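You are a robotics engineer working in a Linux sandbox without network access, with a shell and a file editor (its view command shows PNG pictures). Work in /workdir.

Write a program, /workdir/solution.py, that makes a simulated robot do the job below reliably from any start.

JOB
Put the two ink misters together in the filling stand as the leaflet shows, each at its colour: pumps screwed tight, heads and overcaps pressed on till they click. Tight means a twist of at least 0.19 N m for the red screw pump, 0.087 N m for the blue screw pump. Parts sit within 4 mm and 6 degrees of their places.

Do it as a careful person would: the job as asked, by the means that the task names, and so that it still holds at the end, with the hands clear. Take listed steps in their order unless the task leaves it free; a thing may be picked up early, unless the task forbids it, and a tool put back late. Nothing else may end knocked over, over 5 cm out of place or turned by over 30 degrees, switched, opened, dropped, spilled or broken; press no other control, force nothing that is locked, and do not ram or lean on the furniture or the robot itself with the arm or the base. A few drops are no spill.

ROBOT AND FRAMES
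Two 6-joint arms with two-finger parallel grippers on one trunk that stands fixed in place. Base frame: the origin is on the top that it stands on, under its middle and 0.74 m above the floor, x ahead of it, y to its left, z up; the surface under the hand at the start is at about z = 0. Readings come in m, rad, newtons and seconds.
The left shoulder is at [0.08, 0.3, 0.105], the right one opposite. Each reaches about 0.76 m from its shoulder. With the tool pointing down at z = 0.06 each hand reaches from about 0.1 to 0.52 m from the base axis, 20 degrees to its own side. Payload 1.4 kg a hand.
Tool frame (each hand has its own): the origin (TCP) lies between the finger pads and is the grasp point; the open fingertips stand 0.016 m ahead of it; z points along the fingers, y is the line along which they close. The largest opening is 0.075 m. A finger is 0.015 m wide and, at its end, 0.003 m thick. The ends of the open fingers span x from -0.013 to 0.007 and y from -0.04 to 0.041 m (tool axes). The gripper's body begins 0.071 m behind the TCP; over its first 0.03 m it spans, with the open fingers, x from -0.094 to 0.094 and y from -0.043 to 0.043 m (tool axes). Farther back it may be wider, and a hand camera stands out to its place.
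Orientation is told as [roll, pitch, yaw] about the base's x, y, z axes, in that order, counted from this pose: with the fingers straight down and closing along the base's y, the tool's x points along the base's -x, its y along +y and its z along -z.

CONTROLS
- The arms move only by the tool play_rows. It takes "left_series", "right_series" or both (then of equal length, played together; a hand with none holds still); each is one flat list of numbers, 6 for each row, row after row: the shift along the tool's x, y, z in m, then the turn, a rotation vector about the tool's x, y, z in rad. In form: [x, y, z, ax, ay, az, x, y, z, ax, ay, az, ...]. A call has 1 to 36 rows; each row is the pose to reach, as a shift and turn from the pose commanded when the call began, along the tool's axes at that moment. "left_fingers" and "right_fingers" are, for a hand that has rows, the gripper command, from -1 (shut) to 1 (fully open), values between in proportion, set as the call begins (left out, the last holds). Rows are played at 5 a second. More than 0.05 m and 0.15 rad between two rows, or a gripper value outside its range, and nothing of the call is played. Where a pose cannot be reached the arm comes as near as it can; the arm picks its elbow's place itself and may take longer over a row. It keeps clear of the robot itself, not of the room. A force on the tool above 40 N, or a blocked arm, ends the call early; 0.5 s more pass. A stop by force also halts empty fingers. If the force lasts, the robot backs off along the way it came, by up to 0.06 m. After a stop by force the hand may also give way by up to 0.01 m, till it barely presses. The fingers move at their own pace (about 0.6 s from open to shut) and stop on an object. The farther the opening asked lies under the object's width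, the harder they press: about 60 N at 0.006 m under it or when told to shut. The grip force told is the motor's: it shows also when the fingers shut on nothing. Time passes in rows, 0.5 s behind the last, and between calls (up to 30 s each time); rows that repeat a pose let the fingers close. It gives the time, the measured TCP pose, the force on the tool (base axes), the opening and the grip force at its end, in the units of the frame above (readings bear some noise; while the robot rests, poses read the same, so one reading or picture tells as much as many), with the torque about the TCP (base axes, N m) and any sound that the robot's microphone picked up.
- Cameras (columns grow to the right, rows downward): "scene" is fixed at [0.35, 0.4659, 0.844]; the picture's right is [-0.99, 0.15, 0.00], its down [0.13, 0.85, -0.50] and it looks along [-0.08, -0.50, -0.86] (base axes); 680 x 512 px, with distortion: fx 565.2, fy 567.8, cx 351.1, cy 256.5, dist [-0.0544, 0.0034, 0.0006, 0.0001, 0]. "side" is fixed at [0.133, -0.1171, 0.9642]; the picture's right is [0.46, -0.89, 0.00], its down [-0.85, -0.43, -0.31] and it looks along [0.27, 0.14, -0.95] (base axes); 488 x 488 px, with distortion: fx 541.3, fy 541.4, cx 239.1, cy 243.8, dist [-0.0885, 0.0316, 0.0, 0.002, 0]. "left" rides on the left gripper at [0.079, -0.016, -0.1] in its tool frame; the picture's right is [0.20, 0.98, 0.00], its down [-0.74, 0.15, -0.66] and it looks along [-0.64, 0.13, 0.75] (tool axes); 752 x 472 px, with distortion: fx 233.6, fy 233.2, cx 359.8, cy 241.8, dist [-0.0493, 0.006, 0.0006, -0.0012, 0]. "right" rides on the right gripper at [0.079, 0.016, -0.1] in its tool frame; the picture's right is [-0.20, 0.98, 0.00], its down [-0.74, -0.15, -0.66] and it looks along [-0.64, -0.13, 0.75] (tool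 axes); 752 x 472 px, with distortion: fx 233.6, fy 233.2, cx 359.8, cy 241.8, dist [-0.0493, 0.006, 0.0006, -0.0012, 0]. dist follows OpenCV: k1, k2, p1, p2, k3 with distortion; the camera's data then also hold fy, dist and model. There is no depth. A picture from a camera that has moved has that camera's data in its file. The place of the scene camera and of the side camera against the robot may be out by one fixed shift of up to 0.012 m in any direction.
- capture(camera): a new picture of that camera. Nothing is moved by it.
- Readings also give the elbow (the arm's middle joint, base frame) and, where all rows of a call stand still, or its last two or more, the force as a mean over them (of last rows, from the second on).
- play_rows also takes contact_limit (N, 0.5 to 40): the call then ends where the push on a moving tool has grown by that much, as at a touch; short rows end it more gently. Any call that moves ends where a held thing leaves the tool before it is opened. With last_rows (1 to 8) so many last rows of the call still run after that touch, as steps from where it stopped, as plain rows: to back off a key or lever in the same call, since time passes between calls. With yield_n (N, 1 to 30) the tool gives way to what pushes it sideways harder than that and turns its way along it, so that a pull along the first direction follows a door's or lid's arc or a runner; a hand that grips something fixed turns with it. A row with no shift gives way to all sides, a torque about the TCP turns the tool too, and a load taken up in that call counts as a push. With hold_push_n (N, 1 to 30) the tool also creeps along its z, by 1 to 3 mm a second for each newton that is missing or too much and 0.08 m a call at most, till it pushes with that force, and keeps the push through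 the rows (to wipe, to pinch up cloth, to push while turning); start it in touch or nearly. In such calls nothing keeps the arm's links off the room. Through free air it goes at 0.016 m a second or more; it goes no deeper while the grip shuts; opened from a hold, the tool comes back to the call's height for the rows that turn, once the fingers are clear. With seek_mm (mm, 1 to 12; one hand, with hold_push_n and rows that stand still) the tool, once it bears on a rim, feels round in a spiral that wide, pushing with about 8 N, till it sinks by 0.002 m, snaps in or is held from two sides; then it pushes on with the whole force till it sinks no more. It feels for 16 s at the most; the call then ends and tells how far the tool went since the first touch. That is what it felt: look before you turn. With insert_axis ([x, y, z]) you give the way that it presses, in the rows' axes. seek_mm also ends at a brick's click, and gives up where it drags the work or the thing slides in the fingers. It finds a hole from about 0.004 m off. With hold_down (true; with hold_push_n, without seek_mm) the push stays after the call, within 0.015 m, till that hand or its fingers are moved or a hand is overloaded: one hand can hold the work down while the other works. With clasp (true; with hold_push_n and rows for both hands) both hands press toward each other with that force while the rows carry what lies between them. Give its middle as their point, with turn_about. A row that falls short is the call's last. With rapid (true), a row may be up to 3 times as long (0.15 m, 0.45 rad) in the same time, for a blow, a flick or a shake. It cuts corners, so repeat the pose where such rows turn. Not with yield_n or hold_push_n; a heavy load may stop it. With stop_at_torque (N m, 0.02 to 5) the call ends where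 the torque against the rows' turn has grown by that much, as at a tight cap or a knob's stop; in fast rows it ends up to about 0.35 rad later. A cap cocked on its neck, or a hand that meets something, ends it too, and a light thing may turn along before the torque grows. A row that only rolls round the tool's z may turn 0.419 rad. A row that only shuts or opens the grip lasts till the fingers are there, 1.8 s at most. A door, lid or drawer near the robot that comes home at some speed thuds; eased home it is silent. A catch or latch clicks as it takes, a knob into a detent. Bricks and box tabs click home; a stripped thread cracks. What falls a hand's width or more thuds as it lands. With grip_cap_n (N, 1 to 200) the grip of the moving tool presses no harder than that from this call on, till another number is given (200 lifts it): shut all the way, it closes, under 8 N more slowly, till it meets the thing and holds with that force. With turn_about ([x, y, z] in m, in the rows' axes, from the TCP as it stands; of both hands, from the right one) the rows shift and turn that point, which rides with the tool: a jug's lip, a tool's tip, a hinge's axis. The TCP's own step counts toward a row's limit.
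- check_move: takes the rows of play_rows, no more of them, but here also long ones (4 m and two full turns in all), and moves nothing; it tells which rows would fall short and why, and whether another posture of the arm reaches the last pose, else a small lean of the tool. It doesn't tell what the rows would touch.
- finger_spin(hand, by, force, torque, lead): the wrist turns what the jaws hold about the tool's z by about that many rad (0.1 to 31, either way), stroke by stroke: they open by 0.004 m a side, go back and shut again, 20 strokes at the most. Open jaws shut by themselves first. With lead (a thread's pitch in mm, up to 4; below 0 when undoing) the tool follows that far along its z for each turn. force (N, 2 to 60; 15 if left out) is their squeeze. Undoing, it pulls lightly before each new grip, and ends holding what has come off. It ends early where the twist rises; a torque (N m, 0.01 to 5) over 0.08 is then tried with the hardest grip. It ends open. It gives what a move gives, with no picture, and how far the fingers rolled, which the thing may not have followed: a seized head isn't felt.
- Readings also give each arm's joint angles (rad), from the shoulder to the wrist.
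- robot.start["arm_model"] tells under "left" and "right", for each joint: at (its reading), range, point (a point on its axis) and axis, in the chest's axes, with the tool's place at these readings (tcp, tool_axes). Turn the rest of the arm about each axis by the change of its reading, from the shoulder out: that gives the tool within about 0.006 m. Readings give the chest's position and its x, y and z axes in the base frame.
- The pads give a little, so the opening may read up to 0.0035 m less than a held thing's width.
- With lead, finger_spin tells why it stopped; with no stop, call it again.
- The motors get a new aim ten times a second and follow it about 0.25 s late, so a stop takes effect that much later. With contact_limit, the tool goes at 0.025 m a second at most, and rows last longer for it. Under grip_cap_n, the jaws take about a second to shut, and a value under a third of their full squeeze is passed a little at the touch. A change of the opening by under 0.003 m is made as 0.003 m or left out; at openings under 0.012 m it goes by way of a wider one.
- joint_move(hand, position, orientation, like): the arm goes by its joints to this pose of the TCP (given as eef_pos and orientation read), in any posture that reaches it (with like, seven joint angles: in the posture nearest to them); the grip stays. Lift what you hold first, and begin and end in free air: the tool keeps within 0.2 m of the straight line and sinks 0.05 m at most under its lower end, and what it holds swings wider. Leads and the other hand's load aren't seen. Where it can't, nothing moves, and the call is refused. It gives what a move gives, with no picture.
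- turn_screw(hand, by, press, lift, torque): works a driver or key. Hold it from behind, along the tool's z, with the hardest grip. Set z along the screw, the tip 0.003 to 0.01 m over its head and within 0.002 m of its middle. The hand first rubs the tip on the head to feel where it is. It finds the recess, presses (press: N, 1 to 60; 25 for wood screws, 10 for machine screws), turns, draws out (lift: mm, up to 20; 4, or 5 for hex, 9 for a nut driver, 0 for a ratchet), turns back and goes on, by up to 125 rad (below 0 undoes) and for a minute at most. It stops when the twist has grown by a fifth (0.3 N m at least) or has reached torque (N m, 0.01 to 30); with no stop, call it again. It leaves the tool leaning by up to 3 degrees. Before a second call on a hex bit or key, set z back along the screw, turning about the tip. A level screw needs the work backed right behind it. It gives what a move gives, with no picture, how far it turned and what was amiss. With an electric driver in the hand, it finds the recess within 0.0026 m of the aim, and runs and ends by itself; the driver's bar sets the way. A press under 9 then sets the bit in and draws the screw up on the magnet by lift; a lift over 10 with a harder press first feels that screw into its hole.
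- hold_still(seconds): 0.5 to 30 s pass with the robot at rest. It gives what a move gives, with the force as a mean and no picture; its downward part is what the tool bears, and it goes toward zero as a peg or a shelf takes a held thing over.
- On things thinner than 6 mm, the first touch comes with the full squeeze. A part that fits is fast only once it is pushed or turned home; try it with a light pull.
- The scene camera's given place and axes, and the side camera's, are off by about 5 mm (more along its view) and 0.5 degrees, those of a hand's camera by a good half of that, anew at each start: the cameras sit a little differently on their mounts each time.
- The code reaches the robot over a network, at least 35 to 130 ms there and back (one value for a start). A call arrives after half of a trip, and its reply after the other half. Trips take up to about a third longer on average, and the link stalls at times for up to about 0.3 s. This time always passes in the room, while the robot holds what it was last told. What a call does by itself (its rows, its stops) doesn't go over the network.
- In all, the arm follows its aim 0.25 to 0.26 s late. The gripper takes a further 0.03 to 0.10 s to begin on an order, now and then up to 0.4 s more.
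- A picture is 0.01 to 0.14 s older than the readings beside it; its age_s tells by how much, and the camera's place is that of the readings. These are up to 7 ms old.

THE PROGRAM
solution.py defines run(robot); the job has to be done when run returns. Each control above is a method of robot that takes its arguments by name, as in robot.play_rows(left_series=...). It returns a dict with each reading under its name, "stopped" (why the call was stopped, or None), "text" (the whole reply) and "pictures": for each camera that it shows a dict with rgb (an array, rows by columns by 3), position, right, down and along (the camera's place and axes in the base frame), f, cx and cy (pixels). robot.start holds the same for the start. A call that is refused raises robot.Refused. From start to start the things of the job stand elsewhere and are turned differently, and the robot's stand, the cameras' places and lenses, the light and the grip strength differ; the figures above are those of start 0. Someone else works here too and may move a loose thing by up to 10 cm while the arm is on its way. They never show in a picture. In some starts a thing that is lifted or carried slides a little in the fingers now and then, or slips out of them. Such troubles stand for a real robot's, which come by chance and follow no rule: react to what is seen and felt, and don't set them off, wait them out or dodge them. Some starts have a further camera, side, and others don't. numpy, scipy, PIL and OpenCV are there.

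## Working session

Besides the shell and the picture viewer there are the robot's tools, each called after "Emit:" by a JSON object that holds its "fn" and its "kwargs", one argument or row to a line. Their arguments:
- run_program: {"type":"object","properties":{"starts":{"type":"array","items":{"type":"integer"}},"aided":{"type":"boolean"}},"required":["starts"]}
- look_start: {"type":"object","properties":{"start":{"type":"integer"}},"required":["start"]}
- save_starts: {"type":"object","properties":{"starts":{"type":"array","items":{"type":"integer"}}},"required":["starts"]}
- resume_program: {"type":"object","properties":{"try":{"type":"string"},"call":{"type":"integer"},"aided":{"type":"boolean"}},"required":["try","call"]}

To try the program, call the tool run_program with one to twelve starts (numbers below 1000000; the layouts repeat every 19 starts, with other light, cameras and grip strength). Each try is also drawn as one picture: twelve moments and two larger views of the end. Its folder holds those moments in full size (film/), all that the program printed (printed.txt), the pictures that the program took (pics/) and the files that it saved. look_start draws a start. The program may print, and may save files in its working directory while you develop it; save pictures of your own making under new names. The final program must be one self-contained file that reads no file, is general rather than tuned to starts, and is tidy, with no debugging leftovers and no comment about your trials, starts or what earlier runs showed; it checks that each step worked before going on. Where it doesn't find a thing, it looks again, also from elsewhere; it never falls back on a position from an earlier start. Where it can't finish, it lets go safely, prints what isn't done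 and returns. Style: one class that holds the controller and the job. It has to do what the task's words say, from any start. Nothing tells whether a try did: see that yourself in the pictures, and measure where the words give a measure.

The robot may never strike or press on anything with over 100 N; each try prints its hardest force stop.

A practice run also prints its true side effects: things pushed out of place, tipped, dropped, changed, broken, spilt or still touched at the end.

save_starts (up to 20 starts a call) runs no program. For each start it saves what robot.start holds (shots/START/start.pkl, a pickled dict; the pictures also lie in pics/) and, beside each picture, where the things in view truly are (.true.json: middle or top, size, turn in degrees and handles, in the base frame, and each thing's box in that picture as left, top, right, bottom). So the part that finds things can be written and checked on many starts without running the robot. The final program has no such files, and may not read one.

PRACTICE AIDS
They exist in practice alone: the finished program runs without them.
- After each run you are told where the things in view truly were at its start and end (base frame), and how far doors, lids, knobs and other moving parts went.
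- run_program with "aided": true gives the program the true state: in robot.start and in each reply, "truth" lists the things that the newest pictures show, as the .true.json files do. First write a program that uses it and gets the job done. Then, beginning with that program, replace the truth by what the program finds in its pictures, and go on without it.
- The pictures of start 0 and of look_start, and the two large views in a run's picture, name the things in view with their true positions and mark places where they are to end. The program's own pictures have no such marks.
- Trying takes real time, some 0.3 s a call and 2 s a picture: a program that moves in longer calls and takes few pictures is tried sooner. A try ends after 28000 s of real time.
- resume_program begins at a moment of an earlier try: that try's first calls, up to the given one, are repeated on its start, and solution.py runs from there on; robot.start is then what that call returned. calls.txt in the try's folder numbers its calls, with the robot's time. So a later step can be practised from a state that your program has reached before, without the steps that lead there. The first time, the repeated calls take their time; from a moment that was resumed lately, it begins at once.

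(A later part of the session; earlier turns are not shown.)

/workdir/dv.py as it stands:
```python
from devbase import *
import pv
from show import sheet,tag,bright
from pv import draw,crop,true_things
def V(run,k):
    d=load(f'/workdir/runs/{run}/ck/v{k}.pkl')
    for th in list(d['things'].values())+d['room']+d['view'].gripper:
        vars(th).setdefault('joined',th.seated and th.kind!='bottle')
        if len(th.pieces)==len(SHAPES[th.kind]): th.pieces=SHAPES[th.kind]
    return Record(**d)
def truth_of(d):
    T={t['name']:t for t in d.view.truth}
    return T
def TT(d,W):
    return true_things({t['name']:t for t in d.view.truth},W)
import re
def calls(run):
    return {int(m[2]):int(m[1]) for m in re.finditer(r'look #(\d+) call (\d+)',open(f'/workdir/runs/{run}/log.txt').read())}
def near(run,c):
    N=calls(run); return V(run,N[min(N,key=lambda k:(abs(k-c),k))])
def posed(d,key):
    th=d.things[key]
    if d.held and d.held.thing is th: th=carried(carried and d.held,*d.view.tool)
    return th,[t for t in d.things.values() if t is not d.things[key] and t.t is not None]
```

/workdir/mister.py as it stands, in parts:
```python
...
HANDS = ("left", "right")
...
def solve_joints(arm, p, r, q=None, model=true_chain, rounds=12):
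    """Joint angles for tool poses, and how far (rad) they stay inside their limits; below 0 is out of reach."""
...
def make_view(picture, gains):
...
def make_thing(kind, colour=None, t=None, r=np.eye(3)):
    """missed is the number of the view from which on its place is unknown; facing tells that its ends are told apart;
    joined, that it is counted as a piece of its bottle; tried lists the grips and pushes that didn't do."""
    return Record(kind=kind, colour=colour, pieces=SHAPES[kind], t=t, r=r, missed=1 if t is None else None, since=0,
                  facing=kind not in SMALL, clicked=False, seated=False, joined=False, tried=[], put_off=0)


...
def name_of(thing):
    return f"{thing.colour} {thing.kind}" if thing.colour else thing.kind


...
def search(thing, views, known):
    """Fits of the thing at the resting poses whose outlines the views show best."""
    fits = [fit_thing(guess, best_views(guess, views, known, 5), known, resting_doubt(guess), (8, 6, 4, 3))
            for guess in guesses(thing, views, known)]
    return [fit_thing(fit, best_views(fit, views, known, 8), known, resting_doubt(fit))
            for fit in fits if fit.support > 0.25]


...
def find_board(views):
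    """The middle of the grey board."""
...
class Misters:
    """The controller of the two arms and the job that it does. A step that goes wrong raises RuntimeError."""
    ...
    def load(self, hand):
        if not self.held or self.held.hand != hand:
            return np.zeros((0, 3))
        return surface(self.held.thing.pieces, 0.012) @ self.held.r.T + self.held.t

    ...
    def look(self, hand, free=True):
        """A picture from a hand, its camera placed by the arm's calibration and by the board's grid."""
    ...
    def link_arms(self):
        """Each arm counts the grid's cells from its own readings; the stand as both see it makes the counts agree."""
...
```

```bash
cd /workdir && cat > replay.py <<'E'
"""offline replay of a try's pictures through the perception"""
from dv import *
import json,glob
from PIL import Image
class Fake:
    class Refused(Exception): pass
    def __init__(s,start): s.start=pickle.load(open(f'/workdir/shots/{start}/start.pkl','rb'))
class Replay(M.Misters):
    def __init__(s,run,start):
        super().__init__(Fake(start)); s.run=run
        s.files=[f for f in sorted(glob.glob(f'/workdir/runs/{run}/pics/*.png')) if not os.path.basename(f).startswith('000')]
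        s.mounts={}; s.qs={}
        for h in HANDS:
            v=make_view(s.robot.start['pictures'][h],1); p,r=M.Misters.read_pose(s,h); s.mounts[h]=((v.t-p)@r,r.T@v.r); s.qs[h]=M.Misters.joints(s,h)
        s.ready=True
    def read_pose(s,h): return s.poses[h] if hasattr(s,'ready') else super().read_pose(h)
    def joints(s,h): return s.qs[h] if hasattr(s,'ready') else super().joints(h)
    def call(s,name,camera): return dict(pictures={camera:s.pic})
    def feed(s,f,opening=0.075,free=True):
        h=f.split('_')[-1][:-4]; d=json.load(open(f[:-3]+'json')); d['rgb']=np.array(Image.open(f).convert('RGB')); s.pic=d
        v=make_view(d,1); mt,mr=s.mounts[h]; r=v.r@mr.T; p=v.t-r@mt; s.poses={h:(p,r)}
        q=solve_joints(s.arms[h],p,r,model=chain,rounds=40)[0]; s.arms[h].play=np.tanh((q-s.qs[h])/0.02); s.qs[h]=q
        s.now[h+'_opening']=opening
        v=s.look(h,free); v.file=os.path.basename(f); return v
def W(th): return '%s %s t%.1f'%(name_of(th),th.t*1000,np.degrees(np.arccos(np.clip(th.r[2,2],-1,1))))
E
cat > /tmp/x.py <<'E'
from replay import *
s=Replay('087_start71',71)
for rnd in range(2):
    s.views=[]
    for f in s.files[16*rnd:16*rnd+16]:
        v=s.feed(f); print(v.file,v.slack,len(s.arms[v.hand].shots),s.arms[v.hand].errors[:3]*1000,np.degrees(s.arms[v.hand].errors[3:6]),np.degrees(s.arms[v.hand].errors[9:12]))
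    known=s.room+[make_thing("board",None,find_board(s.views))]
    for h in HANDS:
        views=[v for v in s.views if v.hand==h]
        print(h,[(np.round(f.t*1000,1).tolist(),round(f.support,2)) for f in sorted(search(make_thing('stand'),views,known),key=lambda f:-f.support)[:3]])
    ok=s.link_arms(); print('link',ok, [x.t*1000 for x in s.room])
    if ok: break
E
sh py /tmp/x.py
```

```text
008_left.png 0.5 1 [ 4.43 -4.13 -1.81] [-0.02 -0.68 -0.52] [ 0.05 -0.95  0.38]
011_left.png 0.5 2 [ 7.64 -7.86 -1.91] [-0.05 -0.62 -0.05] [ 0.33 -1.04 -0.15]
013_left.png 0.5 3 [  9.8  -10.32  -1.67] [-0.05 -0.54  0.45] [ 0.32 -1.11 -0.64]
016_left.png 0.5 4 [ 9.08 -9.41 -1.68] [-0.   -0.43  0.31] [ 0.36 -1.16 -0.51]
018_left.png 0.5 5 [ 9.55 -9.89 -1.21] [-0.04 -0.49  0.38] [ 0.34 -1.14 -0.58]
020_left.png 0.5 6 [ 9.19 -9.79 -1.3 ] [-0.04 -0.49  0.28] [ 0.33 -1.12 -0.49]
023_left.png 0.5 7 [ 9.19 -9.98 -1.64] [-0.02 -0.45  0.35] [ 0.26 -1.12 -0.55]
025_left.png 0.5 8 [ 9.03 -9.7  -2.06] [ 0.01 -0.45  0.3 ] [ 0.27 -1.16 -0.51]
029_right.png 2.0 0 [ 0.  0. -2.] [ 0.   -0.69  0.  ] [0. 0. 0.]
031_right.png 2.0 0 [ 0.  0. -2.] [ 0.   -0.69  0.  ] [0. 0. 0.]
034_right.png 2.0 0 [ 0.  0. -2.] [ 0.   -0.69  0.  ] [0. 0. 0.]
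036_right.png 2.0 0 [ 0.  0. -2.] [ 0.   -0.69  0.  ] [0. 0. 0.]
039_right.png 2.0 0 [ 0.  0. -2.] [ 0.   -0.69  0.  ] [0. 0. 0.]
041_right.png 0.5 1 [ 5.86 16.2  -2.74] [ 0.03 -0.66 -1.95] [-1.09 -1.15  1.17]
043_right.png 0.5 2 [ 4.41  7.57 -1.2 ] [ 0.05 -0.38 -0.28] [-0.73 -0.69  2.77]
046_right.png 0.5 3 [ 6.08  7.41 -3.03] [ 0.16 -0.5  -0.28] [-0.46 -0.58  2.73]
left [([247.3, 10.0, 8.0], np.float64(0.9)), ([247.3, 10.0, 8.0], np.float64(0.9)), ([247.3, 10.0, 8.0], np.float64(0.9))]
right [([247.1, 30.6, 8.0], np.float64(0.38))]
link False [array([0., 0., 0.])]
050_left.png 0.5 9 [ 9.18 -9.52 -2.25] [ 0.04 -0.47  0.32] [ 0.27 -1.2  -0.53]
053_left.png 0.5 10 [ 9.13 -9.46 -2.19] [ 0.03 -0.46  0.32] [ 0.29 -1.18 -0.5 ]
055_left.png 0.5 11 [ 9.06 -9.52 -2.11] [ 0.02 -0.46  0.31] [ 0.29 -1.17 -0.49]
058_left.png 0.5 12 [ 9.13 -9.39 -2.03] [ 0.04 -0.47  0.31] [ 0.28 -1.2  -0.49]
060_left.png 0.5 13 [ 9.15 -9.44 -1.89] [ 0.03 -0.48  0.32] [ 0.28 -1.2  -0.49]
062_left.png 0.5 14 [ 9.19 -9.48 -1.68] [ 0.04 -0.47  0.33] [ 0.29 -1.2  -0.5 ]
065_left.png 0.5 15 [ 9.19 -9.5  -1.73] [ 0.04 -0.47  0.33] [ 0.29 -1.2  -0.5 ]
067_left.png 0.5 16 [ 9.1  -9.45 -1.75] [ 0.04 -0.46  0.33] [ 0.28 -1.2  -0.5 ]
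071_right.png 0.5 4 [ 5.98  7.01 -3.37] [ 0.16 -0.52 -0.06] [-0.3  -0.52  2.92]
074_right.png 0.5 5 [ 5.81  7.56 -2.83] [ 0.18 -0.49 -0.14] [-0.34 -0.47  2.85]
076_right.png 0.5 6 [ 6.71  7.55 -3.23] [ 0.1  -0.67 -0.2 ] [-0.34 -0.53  2.82]
079_right.png 2.0 6 [ 6.71  7.55 -3.23] [ 0.1  -0.67 -0.2 ] [-0.34 -0.53  2.82]
081_right.png 0.5 7 [ 7.12  7.64 -3.12] [ 0.06 -0.86 -0.24] [-0.37 -0.55  2.78]
084_right.png 0.5 8 [ 7.09  7.68 -3.33] [ 0.07 -0.87 -0.22] [-0.38 -0.54  2.8 ]
086_right.png 0.5 9 [ 7.12  7.7  -3.41] [ 0.08 -0.89 -0.22] [-0.38 -0.53  2.8 ]
088_right.png 0.5 10 [ 6.88  7.61 -3.27] [ 0.07 -0.87 -0.21] [-0.41 -0.53  2.81]
left [([247.3, 10.1, 8.0], np.float64(0.93)), ([247.3, 10.1, 8.0], np.float64(0.92)), ([247.3, 10.1, 8.0], np.float64(0.92))]
right [([247.1, 30.2, 8.0], np.float64(0.89)), ([247.1, 30.2, 8.0], np.float64(0.89)), ([247.1, 30.2, 8.0], np.float64(0.89))]
link True [array([0., 0., 0.]), array([312.,  42.,   0.]), array([312.,  42.,   0.]), array([ 69.1 , 290.45,   0.  ]), array([  66.88, -312.49,    0.  ])]
```

```bash
cd /workdir && md5sum solution.py cand_v87.py mister.py && wc -l solution.py && for d in runs/087_start*; do echo "== $d: $(grep -c . $d/calls.txt) calls; joint_moves: $(grep -n joint_move $d/calls.txt | cut -c1-30 | tr '\n' ';')"; cat $d/printed.txt | tail -3; done; cat replay.py
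```

```text
4ef6d3c9e7efec2d050fd445d971f847  solution.py
4ef6d3c9e7efec2d050fd445d971f847  cand_v87.py
4ef6d3c9e7efec2d050fd445d971f847  mister.py
1880 solution.py
== runs/087_start66: 619 calls; joint_moves: 3:3 3.7 s joint_move;5:5 7.0 s joint_move;
Both misters are put together.
== runs/087_start67: 477 calls; joint_moves: 3:3 3.8 s joint_move;5:5 7.1 s joint_move;
Both misters are put together.
== runs/087_start68: 499 calls; joint_moves: 3:3 3.7 s joint_move;5:5 6.9 s joint_move;
Both misters are put together.
== runs/087_start69: 492 calls; joint_moves: 3:3 3.8 s joint_move;5:5 7.0 s joint_move;
Both misters are put together.
== runs/087_start70: 579 calls; joint_moves: 3:3 3.7 s joint_move;5:5 6.9 s joint_move;
Both misters are put together.
== runs/087_start71: 911 calls; joint_moves: 3:3 3.5 s joint_move;5:5 6.7 s joint_move;
Stopped, since there is no room to get at the blue cap. Not done: blue cap.
== runs/087_start72: 508 calls; joint_moves: 3:3 3.6 s joint_move;5:5 6.8 s joint_move;
Both misters are put together.
== runs/087_start73: 436 calls; joint_moves: 3:3 3.7 s joint_move;5:5 7.0 s joint_move;
Both misters are put together.
== runs/087_start74: 498 calls; joint_moves: 3:3 3.7 s joint_move;5:5 6.8 s joint_move;
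Both misters are put together.
== runs/087_start75: 548 calls; joint_moves: 3:3 3.6 s joint_move;5:5 6.8 s joint_move;
Both misters are put together.
"""offline replay of a try's pictures through the perception"""
from dv import *
import json,glob
from PIL import Image
class Fake:
    class Refused(Exception): pass
    def __init__(s,start): s.start=pickle.load(open(f'/workdir/shots/{start}/start.pkl','rb'))
class Replay(M.Misters):
    def __init__(s,run,start):
        super().__init__(Fake(start)); s.run=run
        s.files=[f for f in sorted(glob.glob(f'/workdir/runs/{run}/pics/*.png')) if not os.path.basename(f).startswith('000')]
        s.mounts={}; s.qs={}
        for h in HANDS:
            v=make_view(s.robot.start['pictures'][h],1); p,r=M.Misters.read_pose(s,h); s.mounts[h]=((v.t-p)@r,r.T@v.r); s.qs[h]=M.Misters.joints(s,h)
        s.ready=True
    def read_pose(s,h): return s.poses[h] if hasattr(s,'ready') else super().read_pose(h)
    def joints(s,h): return s.qs[h] if hasattr(s,'ready') else super().joints(h)
    def call(s,name,camera): return dict(pictures={camera:s.pic})
    def feed(s,f,opening=0.075,free=True):
        h=f.split('_')[-1][:-4]; d=json.load(open(f[:-3]+'json')); d['rgb']=np.array(Image.open(f).convert('RGB')); s.pic=d
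        v=make_view(d,1); mt,mr=s.mounts[h]; r=v.r@mr.T; p=v.t-r@mt; s.poses={h:(p,r)}
        q=solve_joints(s.arms[h],p,r,model=chain,rounds=40)[0]; s.arms[h].play=np.tanh((q-s.qs[h])/0.02); s.qs[h]=q
        s.now[h+'_opening']=opening
        v=s.look(h,free); v.file=os.path.basename(f); return v
def W(th): return '%s %s t%.1f'%(name_of(th),th.t*1000,np.degrees(np.arccos(np.clip(th.r[2,2],-1,1))))
```

```bash
cd /workdir && cat src/50_control.py
```

```text
class Misters:
    """The controller of the two arms and the job that it does. A step that goes wrong raises RuntimeError."""

    def __init__(self, robot):
        self.robot = robot
        self.now = dict(robot.start)
        self.arms = {hand: make_arm(robot.start, hand) for hand in HANDS}
        for hand, arm in self.arms.items():
            arm.command, arm.adrift, arm.parked, arm.low = self.joints(hand), True, False, 0.0
            arm.play, arm.droop, arm.lag = np.zeros(6), np.zeros(6), FRICTION.copy()
            arm.gains = white_balance(robot.start["pictures"][hand])
            side = 1 if hand == "left" else -1
            poses = [([x, side * y, z], hand_pose(side * heading, lean, side * way))
                     for x, y, z, heading, lean, way in SURVEY]
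            arm.survey = [solve_joints(arm, p, r, model=chain)[0] for p, r in poses]
        self.room = [make_thing("table", None, np.zeros(3))]
        self.things = {key: make_thing(*key) for key in [("stand", None), *product(PARTS, HOLES)]}
        self.views, self.pictures, self.sweeps = [], 0, 0
        self.current, self.choice, self.held = None, None, None

    # ------------------------------------------------------------ readings

    def call(self, name, **arguments):
        try:
            reply = getattr(self.robot, name)(**arguments)
        except self.robot.Refused as refusal:
            raise RuntimeError(f"{name} was refused: {refusal}") from None
        self.now.update(reply)
        if self.current and any(sound in str(reply.get("heard")) for sound in ("snap", "click")):
            self.current.clicked = True
        return reply

    def read_pose(self, hand):
        roll, pitch, yaw = self.now[hand + "_orientation"]
        return np.array(self.now[hand + "_eef_pos"]), about(2, yaw) @ about(1, pitch) @ about(0, roll) @ DOWN

    def joints(self, hand):
        coarse = np.array(self.now[hand + "_joint angles"])[JOINTS]
        return (coarse + solve_joints(self.arms[hand], *self.read_pose(hand), coarse, chain, 2)[0]) / 2

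    def pose(self, hand):
        return true_chain(self.arms[hand], self.joints(hand), self.arms[hand].play)[:2]

    def opening(self, hand):
        return self.now[hand + "_opening"]

    # ------------------------------------------------------------ motion

    def play(self, hand, postures, **options):
        """Plays joint commands as rows, with further rows between those that lie too far apart."""
        arm = self.arms[hand]
        postures = np.clip(np.vstack([arm.command, postures]), arm.limits[:, 0] + 0.004, arm.limits[:, 1] - 0.004)
        p, r = chain(arm, postures)[:2]
        sizes = np.maximum(np.linalg.norm(np.diff(p, axis=0), axis=1) / 0.046,
                           np.linalg.norm(turn_of(r[1:] @ inverse(r[:-1])), axis=1) / 0.143)
        rows = np.vstack([np.linspace(a, b, int(size) + 2)[1:] for a, b, size in zip(postures, postures[1:], sizes)])
        arm.parked = False
        for first in range(0, len(rows), 36):
            (p0, r0), (p, r) = chain(arm, arm.command)[:2], chain(arm, rows[first:first + 36])[:2]
            series = np.c_[(p - p0) @ r0, turn_of(r0.T @ r)].ravel().tolist()
            stopped = self.call("play_rows", **{hand + "_series": series}, **options)["stopped"]
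            arm.command = self.joints(hand) if stopped else rows[first:first + 36][-1]
            arm.play = np.tanh((arm.command - arm.droop - self.joints(hand)) / 0.004)
            if stopped:
                arm.adrift = True
                raise RuntimeError(f"the {hand} arm was stopped: {stopped}")

    def grip(self, hand, opening, force=200):
        fingers = {hand + "_fingers": float(np.clip(opening / 0.0375 - 1, -1, 1))}
        self.play(hand, [self.arms[hand].command] * (4 if opening else 7), grip_cap_n=force, **fingers)

    def anchor(self, hand):
        """Rows count from the pose commanded last; a joint move in free air makes that pose known."""
        arm = self.arms[hand]
        command = solve_joints(arm, *self.read_pose(hand), self.joints(hand), chain)[0]
        self.call("joint_move", hand=hand, position=list(self.now[hand + "_eef_pos"]),
                  orientation=list(self.now[hand + "_orientation"]))
        arm.command, arm.adrift, arm.droop = command, False, np.zeros(6)

    def glide(self, hand, p, r, free=True):
        """A slow straight move that leads every joint by its friction, and in free air learns that friction."""
        arm, start = self.arms[hand], self.joints(hand)
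        p0, r0 = true_chain(arm, start)[:2]
        twist = turn_of(r @ r0.T)
        parts = np.linspace(0, 1, 3 + int(np.linalg.norm(p - p0) / 0.007 + np.linalg.norm(twist) / 0.06))[:, None]
        way, room = solve_joints(arm, p0 + (p - p0) * parts, turn(twist * parts) @ r0, start + 0 * parts)
        way = np.vstack([start, way[1:][np.cumprod(room[1:] > -0.05) > 0]])
        if len(way) > 1:
            signs = np.tanh(np.diff(way, axis=0) * len(way) / 0.003)
            leads = np.maximum(arm.lag, free * signs[0] * (arm.command - arm.droop - start))
            rows = way[1:] + leads * signs + arm.droop
            self.play(hand, np.vstack([rows, rows[-1]]))
            steady = free * (np.abs(way[-1] - start) > 0.012) * (np.abs(signs.mean(0)) > 0.9)
            lag = np.clip((rows[-1] - arm.droop - self.joints(hand)) * signs[-1], 0.003, 0.03)
            arm.lag += 0.5 * steady * (lag - arm.lag)

    def shift(self, hand, rise, free=True):
        p, r = self.pose(hand)
        self.glide(hand, p + rise * UP, r, free)

    def place(self, hand, goal, tolerance=0.001):
        """Brings the joints to a posture closely: shakes off their friction and makes up for the arm's droop."""
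        arm = self.arms[hand]
        p, r = true_chain(arm, goal)[:2]
        if np.linalg.norm(p - self.pose(hand)[0]) > 0.005:
            self.glide(hand, p, r)
        for _ in range(3):
            centre = goal + arm.droop
            self.play(hand, np.vstack([centre, centre + SHAKE, centre]))
            arm.play = np.zeros(6)
            arm.droop = np.clip(arm.droop + 0.7 * (goal - self.joints(hand)), -0.025, 0.025)
            if np.linalg.norm(p - self.pose(hand)[0]) < tolerance:
                break

    def swing(self, hand, point, depth):
        """Lowers a point of the tool by the shoulder alone, so that the other joints stay exactly where they are."""
        arm, q = self.arms[hand], self.joints(hand)
        p, r, points, axes = true_chain(arm, q)
        angle = -depth / jacobian(p + r @ point, points, axes)[2, 1]
        goal = arm.command.copy()
        goal[1] = q[1] + arm.droop[1] + np.sign(angle) * arm.lag[1] + angle
        self.play(hand, np.linspace(arm.command, goal, 3 + int(abs(goal[1] - arm.command[1]) / 0.006))[1:])

    def bearing(self, hand, q, force):
        """The commands with which the fingertips push down with a force in these postures."""
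        arm = self.arms[hand]
        p, r, points, axes = true_chain(arm, q)
        torques = -force * jacobian(p + apply(r, FINGERTIP), points, axes)[..., 2, :]
        return q + arm.droop + torques / STIFFNESS + FRICTION * [0, 1, 1, 0, 0, 0] * np.sign(force)

    def push(self, hand, q, force):
        command = self.bearing(hand, q, force)
        self.play(hand, np.vstack([spaced(self.arms[hand], [self.arms[hand].command, command], 0.008), command]))

    def withdraw(self, hand):
        """Goes straight up from where the hand has been working low."""
        arm = self.arms[hand]
        height, arm.low = arm.low - self.pose(hand)[0][2], 0.0
        if height > 0.003:
            self.shift(hand, height, free=False)

    def way(self, hand, goal):
        arm = self.arms[hand]
        return route(arm, self.joints(hand), goal, self.opening(hand), self.obstacles(hand), self.load(hand))

    def best_reached(self, options, rise=0.0):
        """Of options, each with a merit, a hand and a tool pose, the best that a free way leads over, or None."""
        for option in sorted(options, key=lambda option: -option.merit)[:24]:
            option.q, room = solve_joints(self.arms[option.hand], option.p + rise * UP, option.r)
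            if room >= 0 and self.way(option.hand, option.q) is not None:
                return option
        return None

    def travel(self, hand, goal):
        """Takes a hand to a posture over a free way, the other one parked."""
        for other, arm in self.arms.items():
            if other != hand and not arm.parked:
                self.park(other)
        self.fly(hand, goal)

    def fly(self, hand, goal):
        arm = self.arms[hand]
        self.withdraw(hand)
        if arm.adrift:
            self.anchor(hand)
        stations = self.way(hand, goal)
        if stations is None:
            raise RuntimeError(f"the {hand} arm has no free way")
        stations = [arm.command, *(stations[1:] + arm.droop)]
        self.play(hand, np.vstack([np.vstack([spaced(arm, [a, b], 0.03), b]) for a, b in zip(stations, stations[1:])
                                   if a is stations[0] or np.abs(a - b).max() > 1e-3]))

    def park(self, hand):
        self.fly(hand, self.arms[hand].survey[-1])
        self.arms[hand].parked = True

    # ------------------------------------------------------------ the scene

    def resting(self, *but):
        """The room and the things whose places are known."""
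        but += (self.held.thing,) if self.held else ()
        return self.room + [thing for thing in self.things.values()
                            if thing.t is not None and not thing.joined and not any(thing is other for other in but)]

    def obstacles(self, hand, *but):
        other = self.arms[HANDS[hand == "left"]]
        return self.resting(*but) + gripper_things(*true_chain(other, other.survey[-1])[:2], 0.075)

    def load(self, hand):
        if not self.held or self.held.hand != hand:
            return np.zeros((0, 3))
        return surface(self.held.thing.pieces, 0.012) @ self.held.r.T + self.held.t

    def base_of(self, part):
        return self.things[("stand", None) if part.kind == "bottle" else ("bottle", part.colour)]

    def on_axis(self, part, z):
        """The point at a height on the axis of the part's place."""
        base = self.base_of(part)
        foot = base.t + base.r @ HOLES[part.colour] if part.kind == "bottle" else base.t
        return foot + base.r[:, 2] * (z - foot[2])

    def home(self, part):
        """The part where it is to be let go of."""
        return moved(part, self.on_axis(part, PARTS[part.kind].seat + THREAD * (part.kind == "pump")), np.eye(3))

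    def at_home(self, part):
        highest = self.home(part).t[2] + (0.0045 if part.kind == "cap" else 0.0035)
        return (np.linalg.norm(part.t - self.on_axis(part, part.t[2])) < 0.003 and plumb(part)
                and PARTS[part.kind].seat - 0.003 < part.t[2] < highest)

    # ------------------------------------------------------------ seeing

    def look(self, hand, free=True):
        """A picture from a hand, its camera placed by the arm's calibration and by the board's grid."""
        arm = self.arms[hand]
        free = free and not (self.held and self.held.thing.kind == "bottle")
        view = make_view(self.call("capture", camera=hand)["pictures"][hand], arm.gains)
        p, r = self.read_pose(hand)
        shot = Record(q=self.joints(hand), play=arm.play, mount_t=(view.t - p) @ r, mount_r=r.T @ view.r)
        view.t, view.r, j = camera_pose(arm, shot)
        information = gauge(view, j @ arm.spread @ j.T + POSE_NOISE * (4 if free else 16))
        if information is not None and free:
            shot.t, shot.r, shot.information = view.t, view.r, information
            arm.shots.append(shot)
            calibrate(arm)
        self.pictures += 1
        view.hand, view.shot, view.number, view.opening = hand, shot, self.pictures, self.opening(hand)
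        view.slack = 2.0 if information is None else 0.5
        mount(view, arm)
        self.views = self.views[-39:] + [view]
        if information is not None and view.t[2] > 0.14:
            self.review(view)
        return view

    def around(self, thing, view):
        """What else may hide the thing in a view."""
        holds_other = self.held and self.held.thing is not thing and self.held.hand == view.hand
        return self.resting(thing) + ([carried(self.held, *view.tool)] if holds_other else [])

    def review(self, view):
        """Notes the things that a view shows not to be where they were. If they are many, the view is at fault."""
        fits = [(thing, fit_thing(thing, [view], self.around(thing, view), resting_doubt(thing, 0.003), (6, 3)))
                for thing in self.resting() if thing.kind in RESTS and thing.missed is None and not thing.seated]
        gone = [thing for thing, fit in fits if fit.expected > 30 and fit.support < 0.25]
        if len(gone) > 2:
            view.slack = 2.0
        else:
            for thing in gone:
                thing.missed = view.number

    def follow(self, thing, view):
        """Updates a resting thing's place from one view. In the fingers' shade a part of its outline has to do."""
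        others, reaches, wedged = self.around(thing, view), (14, 8, 5, 3, 2), False
        fit = near = fit_thing(thing, [view], others, resting_doubt(thing, 0.001))
        if near.expected < 12:
            return
        if near.support < 0.65:
            fit = favoured(near, fit_thing(thing, [view], others, resting_doubt(thing), reaches))
            if thing.seated:
                tipped = favoured(near, fit_thing(thing, [view], others, wedging_doubt(), reaches))
                wedged = tipped.support > fit.support and not plumb(tipped)
        if fit.support > 0.58 and not wedged:
            thing.t, thing.r, thing.missed = fit.t, fit.r, None
        elif wedged or near.support < 0.4 or np.linalg.norm(near.t - thing.t) > 0.002:
            thing.missed = thing.missed or view.number
            raise RuntimeError(f"the {name_of(thing)} isn't seen where it was")

    def confirm(self, part, view, planned, others_too=True):
        """Makes sure that a plan still holds. One view tells no height, so a part that is off is looked for anew."""
        self.follow(part, view)
        if np.linalg.norm(part.t - planned) > 0.004:
            part.missed = view.number
        if part.missed or others_too and any(thing.missed for thing in self.resting()):
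            raise RuntimeError("things have moved")

    def look_at(self, point, way=None):
        """A view of a point from a direction, or else from one that the latest views haven't had."""
        r = hand_pose(np.arange(24) * np.pi / 12, np.array([[0.0], [0.3], [0.6]])) + np.zeros((4, 1, 1, 1, 1))
        p = point - r[..., 0] * 0.025 - r[..., 2] * np.array([0.05, 0.09, 0.13, 0.16])[:, None, None, None]
        p, r = p[p[..., 2] > 0.135], r[p[..., 2] > 0.135]
        sights = p + r @ [0.079, 0, -0.1] - point
        far, sights = np.linalg.norm(sights, axis=1), unit(sights)
< truncated lines 284-644 >
....hand, stance.q)
        self.arms[stance.hand].low, self.held.opening = stance.p[2] + PARTS[self.held.thing.kind].lift, stance.opening

    def set_aside(self):
        """Puts the held part down on the board, so that it can be gripped in a better way."""
        hand, part = self.held.hand, self.held.thing
        stance = self.stance_for(self.detours(part))
        if not stance:
            raise RuntimeError(f"there is no room to put the {name_of(part)} down")
        self.carry(stance)
        self.check_hold(self.look(hand))
        self.place(hand, self.posture(hand, stance.p + 0.02 * UP, stance.r))
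        view = self.look(hand)
        self.check_hold(view)
        self.shift(hand, MAT_Z - lowest(carried(self.held, *view.tool)), free=False)
        self.lose()

    def aim(self, hand, part, z, tolerance, height=0.0, offset=(0, 0, 0)):
        """Brings the fingertips, or a height on the held part, closely above a point of the part's place, such that a
        swing of the shoulder lands on it. Returns that point of the tool and how far above it is."""
        arm, gap = self.arms[hand], 0.006
        for attempt in range(6):
            view = self.look(hand)
            if self.held:
                self.check_hold(view)
            self.follow(self.base_of(part), view)
            p, r = self.pose(hand)
            target = self.in_arm_frame(view, self.on_axis(part, z))[0] + offset
            point = self.held.t + self.held.r[:, 2] * height if self.held else CORNER
            upright = self.upright(hand)
            goal = self.posture(hand, target - upright @ point, upright)
            way = jacobian(target, *true_chain(arm, goal)[2:])[:3, 1]
            rise = (p + r @ point - target)[2]
            miss = np.linalg.norm(p + r @ point - target - way * rise / way[2])
            if attempt and miss < tolerance + 0.0002 * attempt and abs(rise - gap) < 0.003:
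                return point, rise
            self.place(hand, goal + np.eye(6)[1] * gap / way[2], 0.0007)
        raise RuntimeError(f"the {name_of(part)} doesn't come over its place")

    def enter(self, height, rim, tolerance, depth, force, needed):
        """Leads a height on the held part past the rim that it has to clear, trying a little aside if it sits up."""
        hand, part = self.held.hand, self.held.thing
        step = max(1.3 * tolerance, 0.0007) * unit(self.pose(hand)[1][:, 1] * [1, 1, 0])
        for steps, angle in ASIDE[self.held.rounds % 2]:
            point, rise = self.aim(hand, part, rim, tolerance, height, steps * about(2, np.radians(angle)) @ step)
            self.swing(hand, point, rise + depth)
            if force:
                self.press(hand, [force])
            self.check_grip()
            posed = carried(self.held, *self.look(hand, free=False).tool)
            if part.clicked or posed.t[2] + posed.r[2, 2] * height < rim - needed:
                return
            if not self.holds_down("pump"):
                self.swing(hand, point, -0.008)
            elif self.tug():
                return
        self.held.rounds += 1
        raise RuntimeError(f"the {name_of(part)} doesn't go in")

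    def put(self):
        """Carries the held part to its place and lets go of it there."""
        hand, part = self.held.hand, self.held.thing
        stance = self.stance_for([(self.home(part), 1)])
        if not stance or len(part.tried) > self.held.patience:
            return self.set_aside()
        self.carry(stance)
        for entry in ENTRIES[part.kind]:
            self.enter(*entry)
        if part.kind == "bottle":
            self.shift(hand, PARTS["bottle"].seat - 0.001 - carried(self.held, *self.pose(hand)).t[2], free=False)
            self.press(hand, [3])
        if part.kind == "head" and stance.r[2, 2] < -0.8:
            self.press(hand, (8, 14, 20, 26))
        self.release()
        self.inspect(hand, part)

    # ------------------------------------------------------------ fastening

    def inspect(self, hand, part):
        """Measures a part that has been put on its place."""
        view, base = self.look(hand), self.base_of(part)
        self.follow(base, view)
        posed = moved(part, self.on_axis(part, part.t[2]), np.eye(3))
        doubt = np.diag([0.0003, 0.0003, 0.004, 0.01, 0.01, 0.01]) ** 2
        if part.kind == "bottle":
            posed, doubt = self.home(part), resting_doubt(posed, 0.002)
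        fit = fit_thing(posed, [view], self.around(part, view), doubt, WIDE)
        if fit.support < 0.48 or not self.at_home(fit):
            part.missed = view.number
            raise RuntimeError(f"the {name_of(part)} isn't seen on its place")
        part.t, part.r, part.missed = fit.t, fit.r, None

    def press(self, hand, forces):
        """Pushes down harder and harder till something clicks."""
        q = self.joints(hand)
        for force in forces:
            if not self.current.clicked:
                self.push(hand, q, force)
        self.push(hand, q, 0)

    def stances(self, part, z, leans, opening, *but):
        """For each hand: tool poses with the fingertips on the part's axis, by lean and heading, rated."""
        r = hand_pose(np.arange(48) * -np.pi / 24, np.array(leans)[:, None])
        p = self.on_axis(part, z) - r @ FINGERTIP
        for hand, arm in self.arms.items():
            yield hand, p, r, *rate(arm, p, r, opening, 0.03, self.obstacles(hand, *but))

    def press_home(self, part):
        """Presses a head or cap down with the shut fingertips."""
        top, leans = part.t[2] + PARTS[part.kind].length, (0.1, 0.2, 0.35, 0.5)
        options = [Record(merit=worth[i, k] - 0.4 * leans[i] - 0.05 * self.arms[hand].parked, hand=hand, p=p[i, k],
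                          r=r[i, k])
                   for hand, p, r, _, worth in self.stances(part, top, leans, 0, part, self.base_of(part))
                   for i, k in np.argwhere(worth)]
        stance = self.best_reached(options, 0.03)
        if not stance:
            raise RuntimeError(f"there is no room to press the {name_of(part)}")
        hand = stance.hand
        self.grip(hand, 0, 20)
        self.travel(hand, stance.q)
        self.arms[hand].low = stance.p[2] + 0.03
        ahead = unit(stance.r[:, 0] * [1, 1, 0]) * (0, 0.0015, 0, -0.0015)[len(part.tried) % 4]
        point, rise = self.aim(hand, part, top, 0.001, offset=ahead)
        self.swing(hand, point, rise + 0.004)
        self.press(hand, (10, 16, 22, 28, 33))
        self.withdraw(hand)
        self.grip(hand, 0.05)
        self.inspect(hand, part)

    def plan_strokes(self, pump):
        """The longest clockwise stroke round the pump, as the tool's axes along it."""
        options = []
        for hand, p, r, q, worth in self.stances(pump, GRIP_Z, (0.26, 0.2, 0.35, 0.45), 0.046):
            for i, first in np.argwhere(worth > 0.4):
                k = (first + np.arange(21)) % 48
                smooth = np.r_[True, np.abs(np.diff(q[i, k], axis=0)).max(1) < 0.35]
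                k = k[np.cumprod((worth[i, k] > 0.4) & smooth) > 0]
                options.append(Record(merit=len(k) - 1.5 * i + 3 * worth[i, k].mean(), hand=hand, p=p[i, first],
                                      r=r[i, first], axes=r[i, k]))
        plan = self.best_reached([option for option in options if len(option.axes) > 4], 0.03 + THREAD)
        if not plan:
            raise RuntimeError(f"there is no room to turn the {name_of(pump)}")
        return plan

    def stroke(self, hand, pump, axes, force, firm):
        """Grips the pump's step, bears down, so that the bottle can't turn along, and turns briskly, so that it can't
        creep. The fingers open unloaded, or they would drag it aslant. Returns the twists read on the way."""
        arm, z = self.arms[hand], pump.t[2] + GRIP_Z - PARTS["pump"].seat
        tips = self.in_arm_frame(self.views[-1], self.on_axis(pump, z))[0]
        way = solve_joints(arm, tips - axes @ FINGERTIP, axes)[0]
        self.place(hand, way[0], 0.0015)
        self.grip(hand, 0, 200 if firm else 30)
        if not 0.015 < self.opening(hand) < 0.029:
            raise RuntimeError(f"the {name_of(pump)} isn't in the grip")
        self.push(hand, way[0], force)
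        twists = []
        for part in np.array_split(way[1:], len(way) // 5 if firm else 1):
            self.play(hand, self.bearing(hand, part, force))
            twists.append(self.now[hand + "_moment"][2])
        self.push(hand, way[-1], -1 if firm else 0)
        self.grip(hand, 0.046)
        self.play(hand, way[::-1] + arm.droop)
        return twists

    def screw(self, pump):
        """Runs the pump down its thread and tightens it. The wrist's own friction shows in the twist that is read."""
        plan = self.plan_strokes(pump)
        hand, axes = plan.hand, plan.axes
        self.grip(hand, 0.046)
        self.travel(hand, plan.q)
        self.arms[hand].low = plan.p[2] + 0.03 + THREAD
        needed, force, twists = TIGHT[pump.colour], 12 + 110 * TIGHT[pump.colour], []
        for _ in range(6 + 150 // len(axes)):
            self.inspect(hand, pump)
            if sum(twist > needed + WRIST_FRICTION for twist in twists) >= 3:
                return self.withdraw(hand)
            if pump.t[2] > PARTS["pump"].seat + 0.0025:
                self.stroke(hand, pump, axes, 8, firm=False)
            else:
                twists += self.stroke(hand, pump, axes, min(force + max(len(twists) - 6, 0), 35), firm=True)
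        raise RuntimeError(f"the {name_of(pump)} doesn't get tight")

    def join(self, part, z):
        """Counts a part, with its foot at a height, as a piece of its bottle."""
        bottle, rise = self.base_of(part), (z - PARTS["bottle"].seat) * UP
        bottle.pieces = bottle.pieces + [convex((piece.points + rise) * 1000, piece.tint, piece.edged)
                                         for piece in part.pieces]
        part.joined = True

    def fasten_pump(self, pump):
        """If the screwing breaks off after the thread has caught, pump and bottle are looked for as one."""
        bottle = self.base_of(pump)
        bottle.pieces, pump.joined, pump.missed = SHAPES["bottle"], False, None
        pump.t = self.on_axis(pump, pump.t[2])
        try:
            self.screw(pump)
        except RuntimeError:
            if pump.t[2] < self.home(pump).t[2] - 0.0015:
                self.join(pump, pump.t[2])
                bottle.missed = self.pictures + 1
            raise

    def fasten(self, part):
        """Makes a part that is on its place fast."""
        if part.kind == "pump":
            self.fasten_pump(part)
        elif part.kind in SMALL and not part.clicked:
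            self.press_home(part)
            if not part.clicked:
                part.missed = self.pictures
                raise RuntimeError(f"the {name_of(part)} doesn't click")
        part.seated = True
        if part.kind != "bottle":
            self.join(part, PARTS[part.kind].seat)

    # ------------------------------------------------------------ the job

    def survey(self):
        for hand, arm in self.arms.items():
            p, r = self.read_pose(hand)
            way = solve_joints(arm, p + [[0, 0, 0.025], [-0.08, 0, 0.04]], r, model=chain)[0]
            self.play(hand, spaced(arm, [arm.command, *way], 0.03))
        for _ in range(5):
            self.views = []
            self.sweep()
            if self.link_arms():
                break
        else:
            raise RuntimeError("the stand isn't found")
        self.refresh()

    def undone(self):
        return [part for part in self.things.values() if part.kind in PARTS and not part.seated]

    def advance(self):
        """Does the next step with a part of the first kind that isn't done."""
        self.refresh()
        parts = [part for part in self.undone() if part.kind == self.undone()[0].kind]
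        part = self.current = min(parts, key=lambda part: part.put_off)
        if self.held and self.held.thing is part:
            self.put()
        elif self.held:
            self.set_aside()
        elif part.joined or self.at_home(part):
            self.fasten(part)
        elif not part.facing:
            self.tell_ends(part)
        else:
            part.clicked = False
            self.pick(part)

    def recover(self):
        """After a step went wrong: keeps a part that is still well held, else lets go, and draws the hands back."""
        if self.held and (self.held.thing.clicked or not self.gripping()):
            self.lose()
        elif self.held:
            self.take_up()
        for hand, arm in self.arms.items():
            if arm.low and not self.held:
                self.push(hand, self.joints(hand), 0)
                self.grip(hand, max(self.opening(hand), 0.046 * (self.now[hand + "_grip_force"] > 2)))
            self.withdraw(hand)

    def assemble(self):
        """Goes on step by step. A part that can't be got at is looked at anew, and the other of its kind goes first."""
        trouble, setbacks = None, 0
        for _ in range(120):
            try:
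                if trouble:
                    self.recover()
                self.advance()
                trouble = None
            except (RuntimeError, ValueError) as error:
                trouble, setbacks = error, setbacks + 1
                if setbacks > 30:
                    raise
                if self.current:
                    self.current.tried.append(self.choice)
                if "no room" in str(trouble) and not self.held:
                    self.current.missed, self.current.put_off = self.pictures + 1, setbacks
            if not self.undone():
                return
        raise RuntimeError("it makes no headway")

    def let_go(self):
        """Lowers what is still held onto whatever is under it, and opens the fingers."""
        hand = self.held.hand
        p, r = self.pose(hand)
        points = np.vstack([self.load(hand), FINGERTIP]) @ r.T + p
        self.arms[hand].low = p[2]
        self.shift(hand, -min(cast(self.resting(), point, -UP[None]).depths[0] for point in points), free=False)
        self.release()

    def retire(self):
        """Leaves the hands empty and clear of the work."""
        for step in (self.recover, self.set_aside, self.let_go, self.release):
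            if self.held or step == self.recover:
                with suppress(RuntimeError, ValueError):
                    step()
        for hand in HANDS * 2:
            if not self.arms[hand].parked:
                with suppress(RuntimeError, ValueError):
                    self.park(hand)

    def work(self):
        try:
            self.survey()
            self.assemble()
            print("Both misters are put together.")
        except Exception as trouble:
            print(f"Stopped, since {trouble}. Not done: {', '.join(map(name_of, self.undone()))}.")
        self.retire()


def run(robot):
    Misters(robot).work()
```

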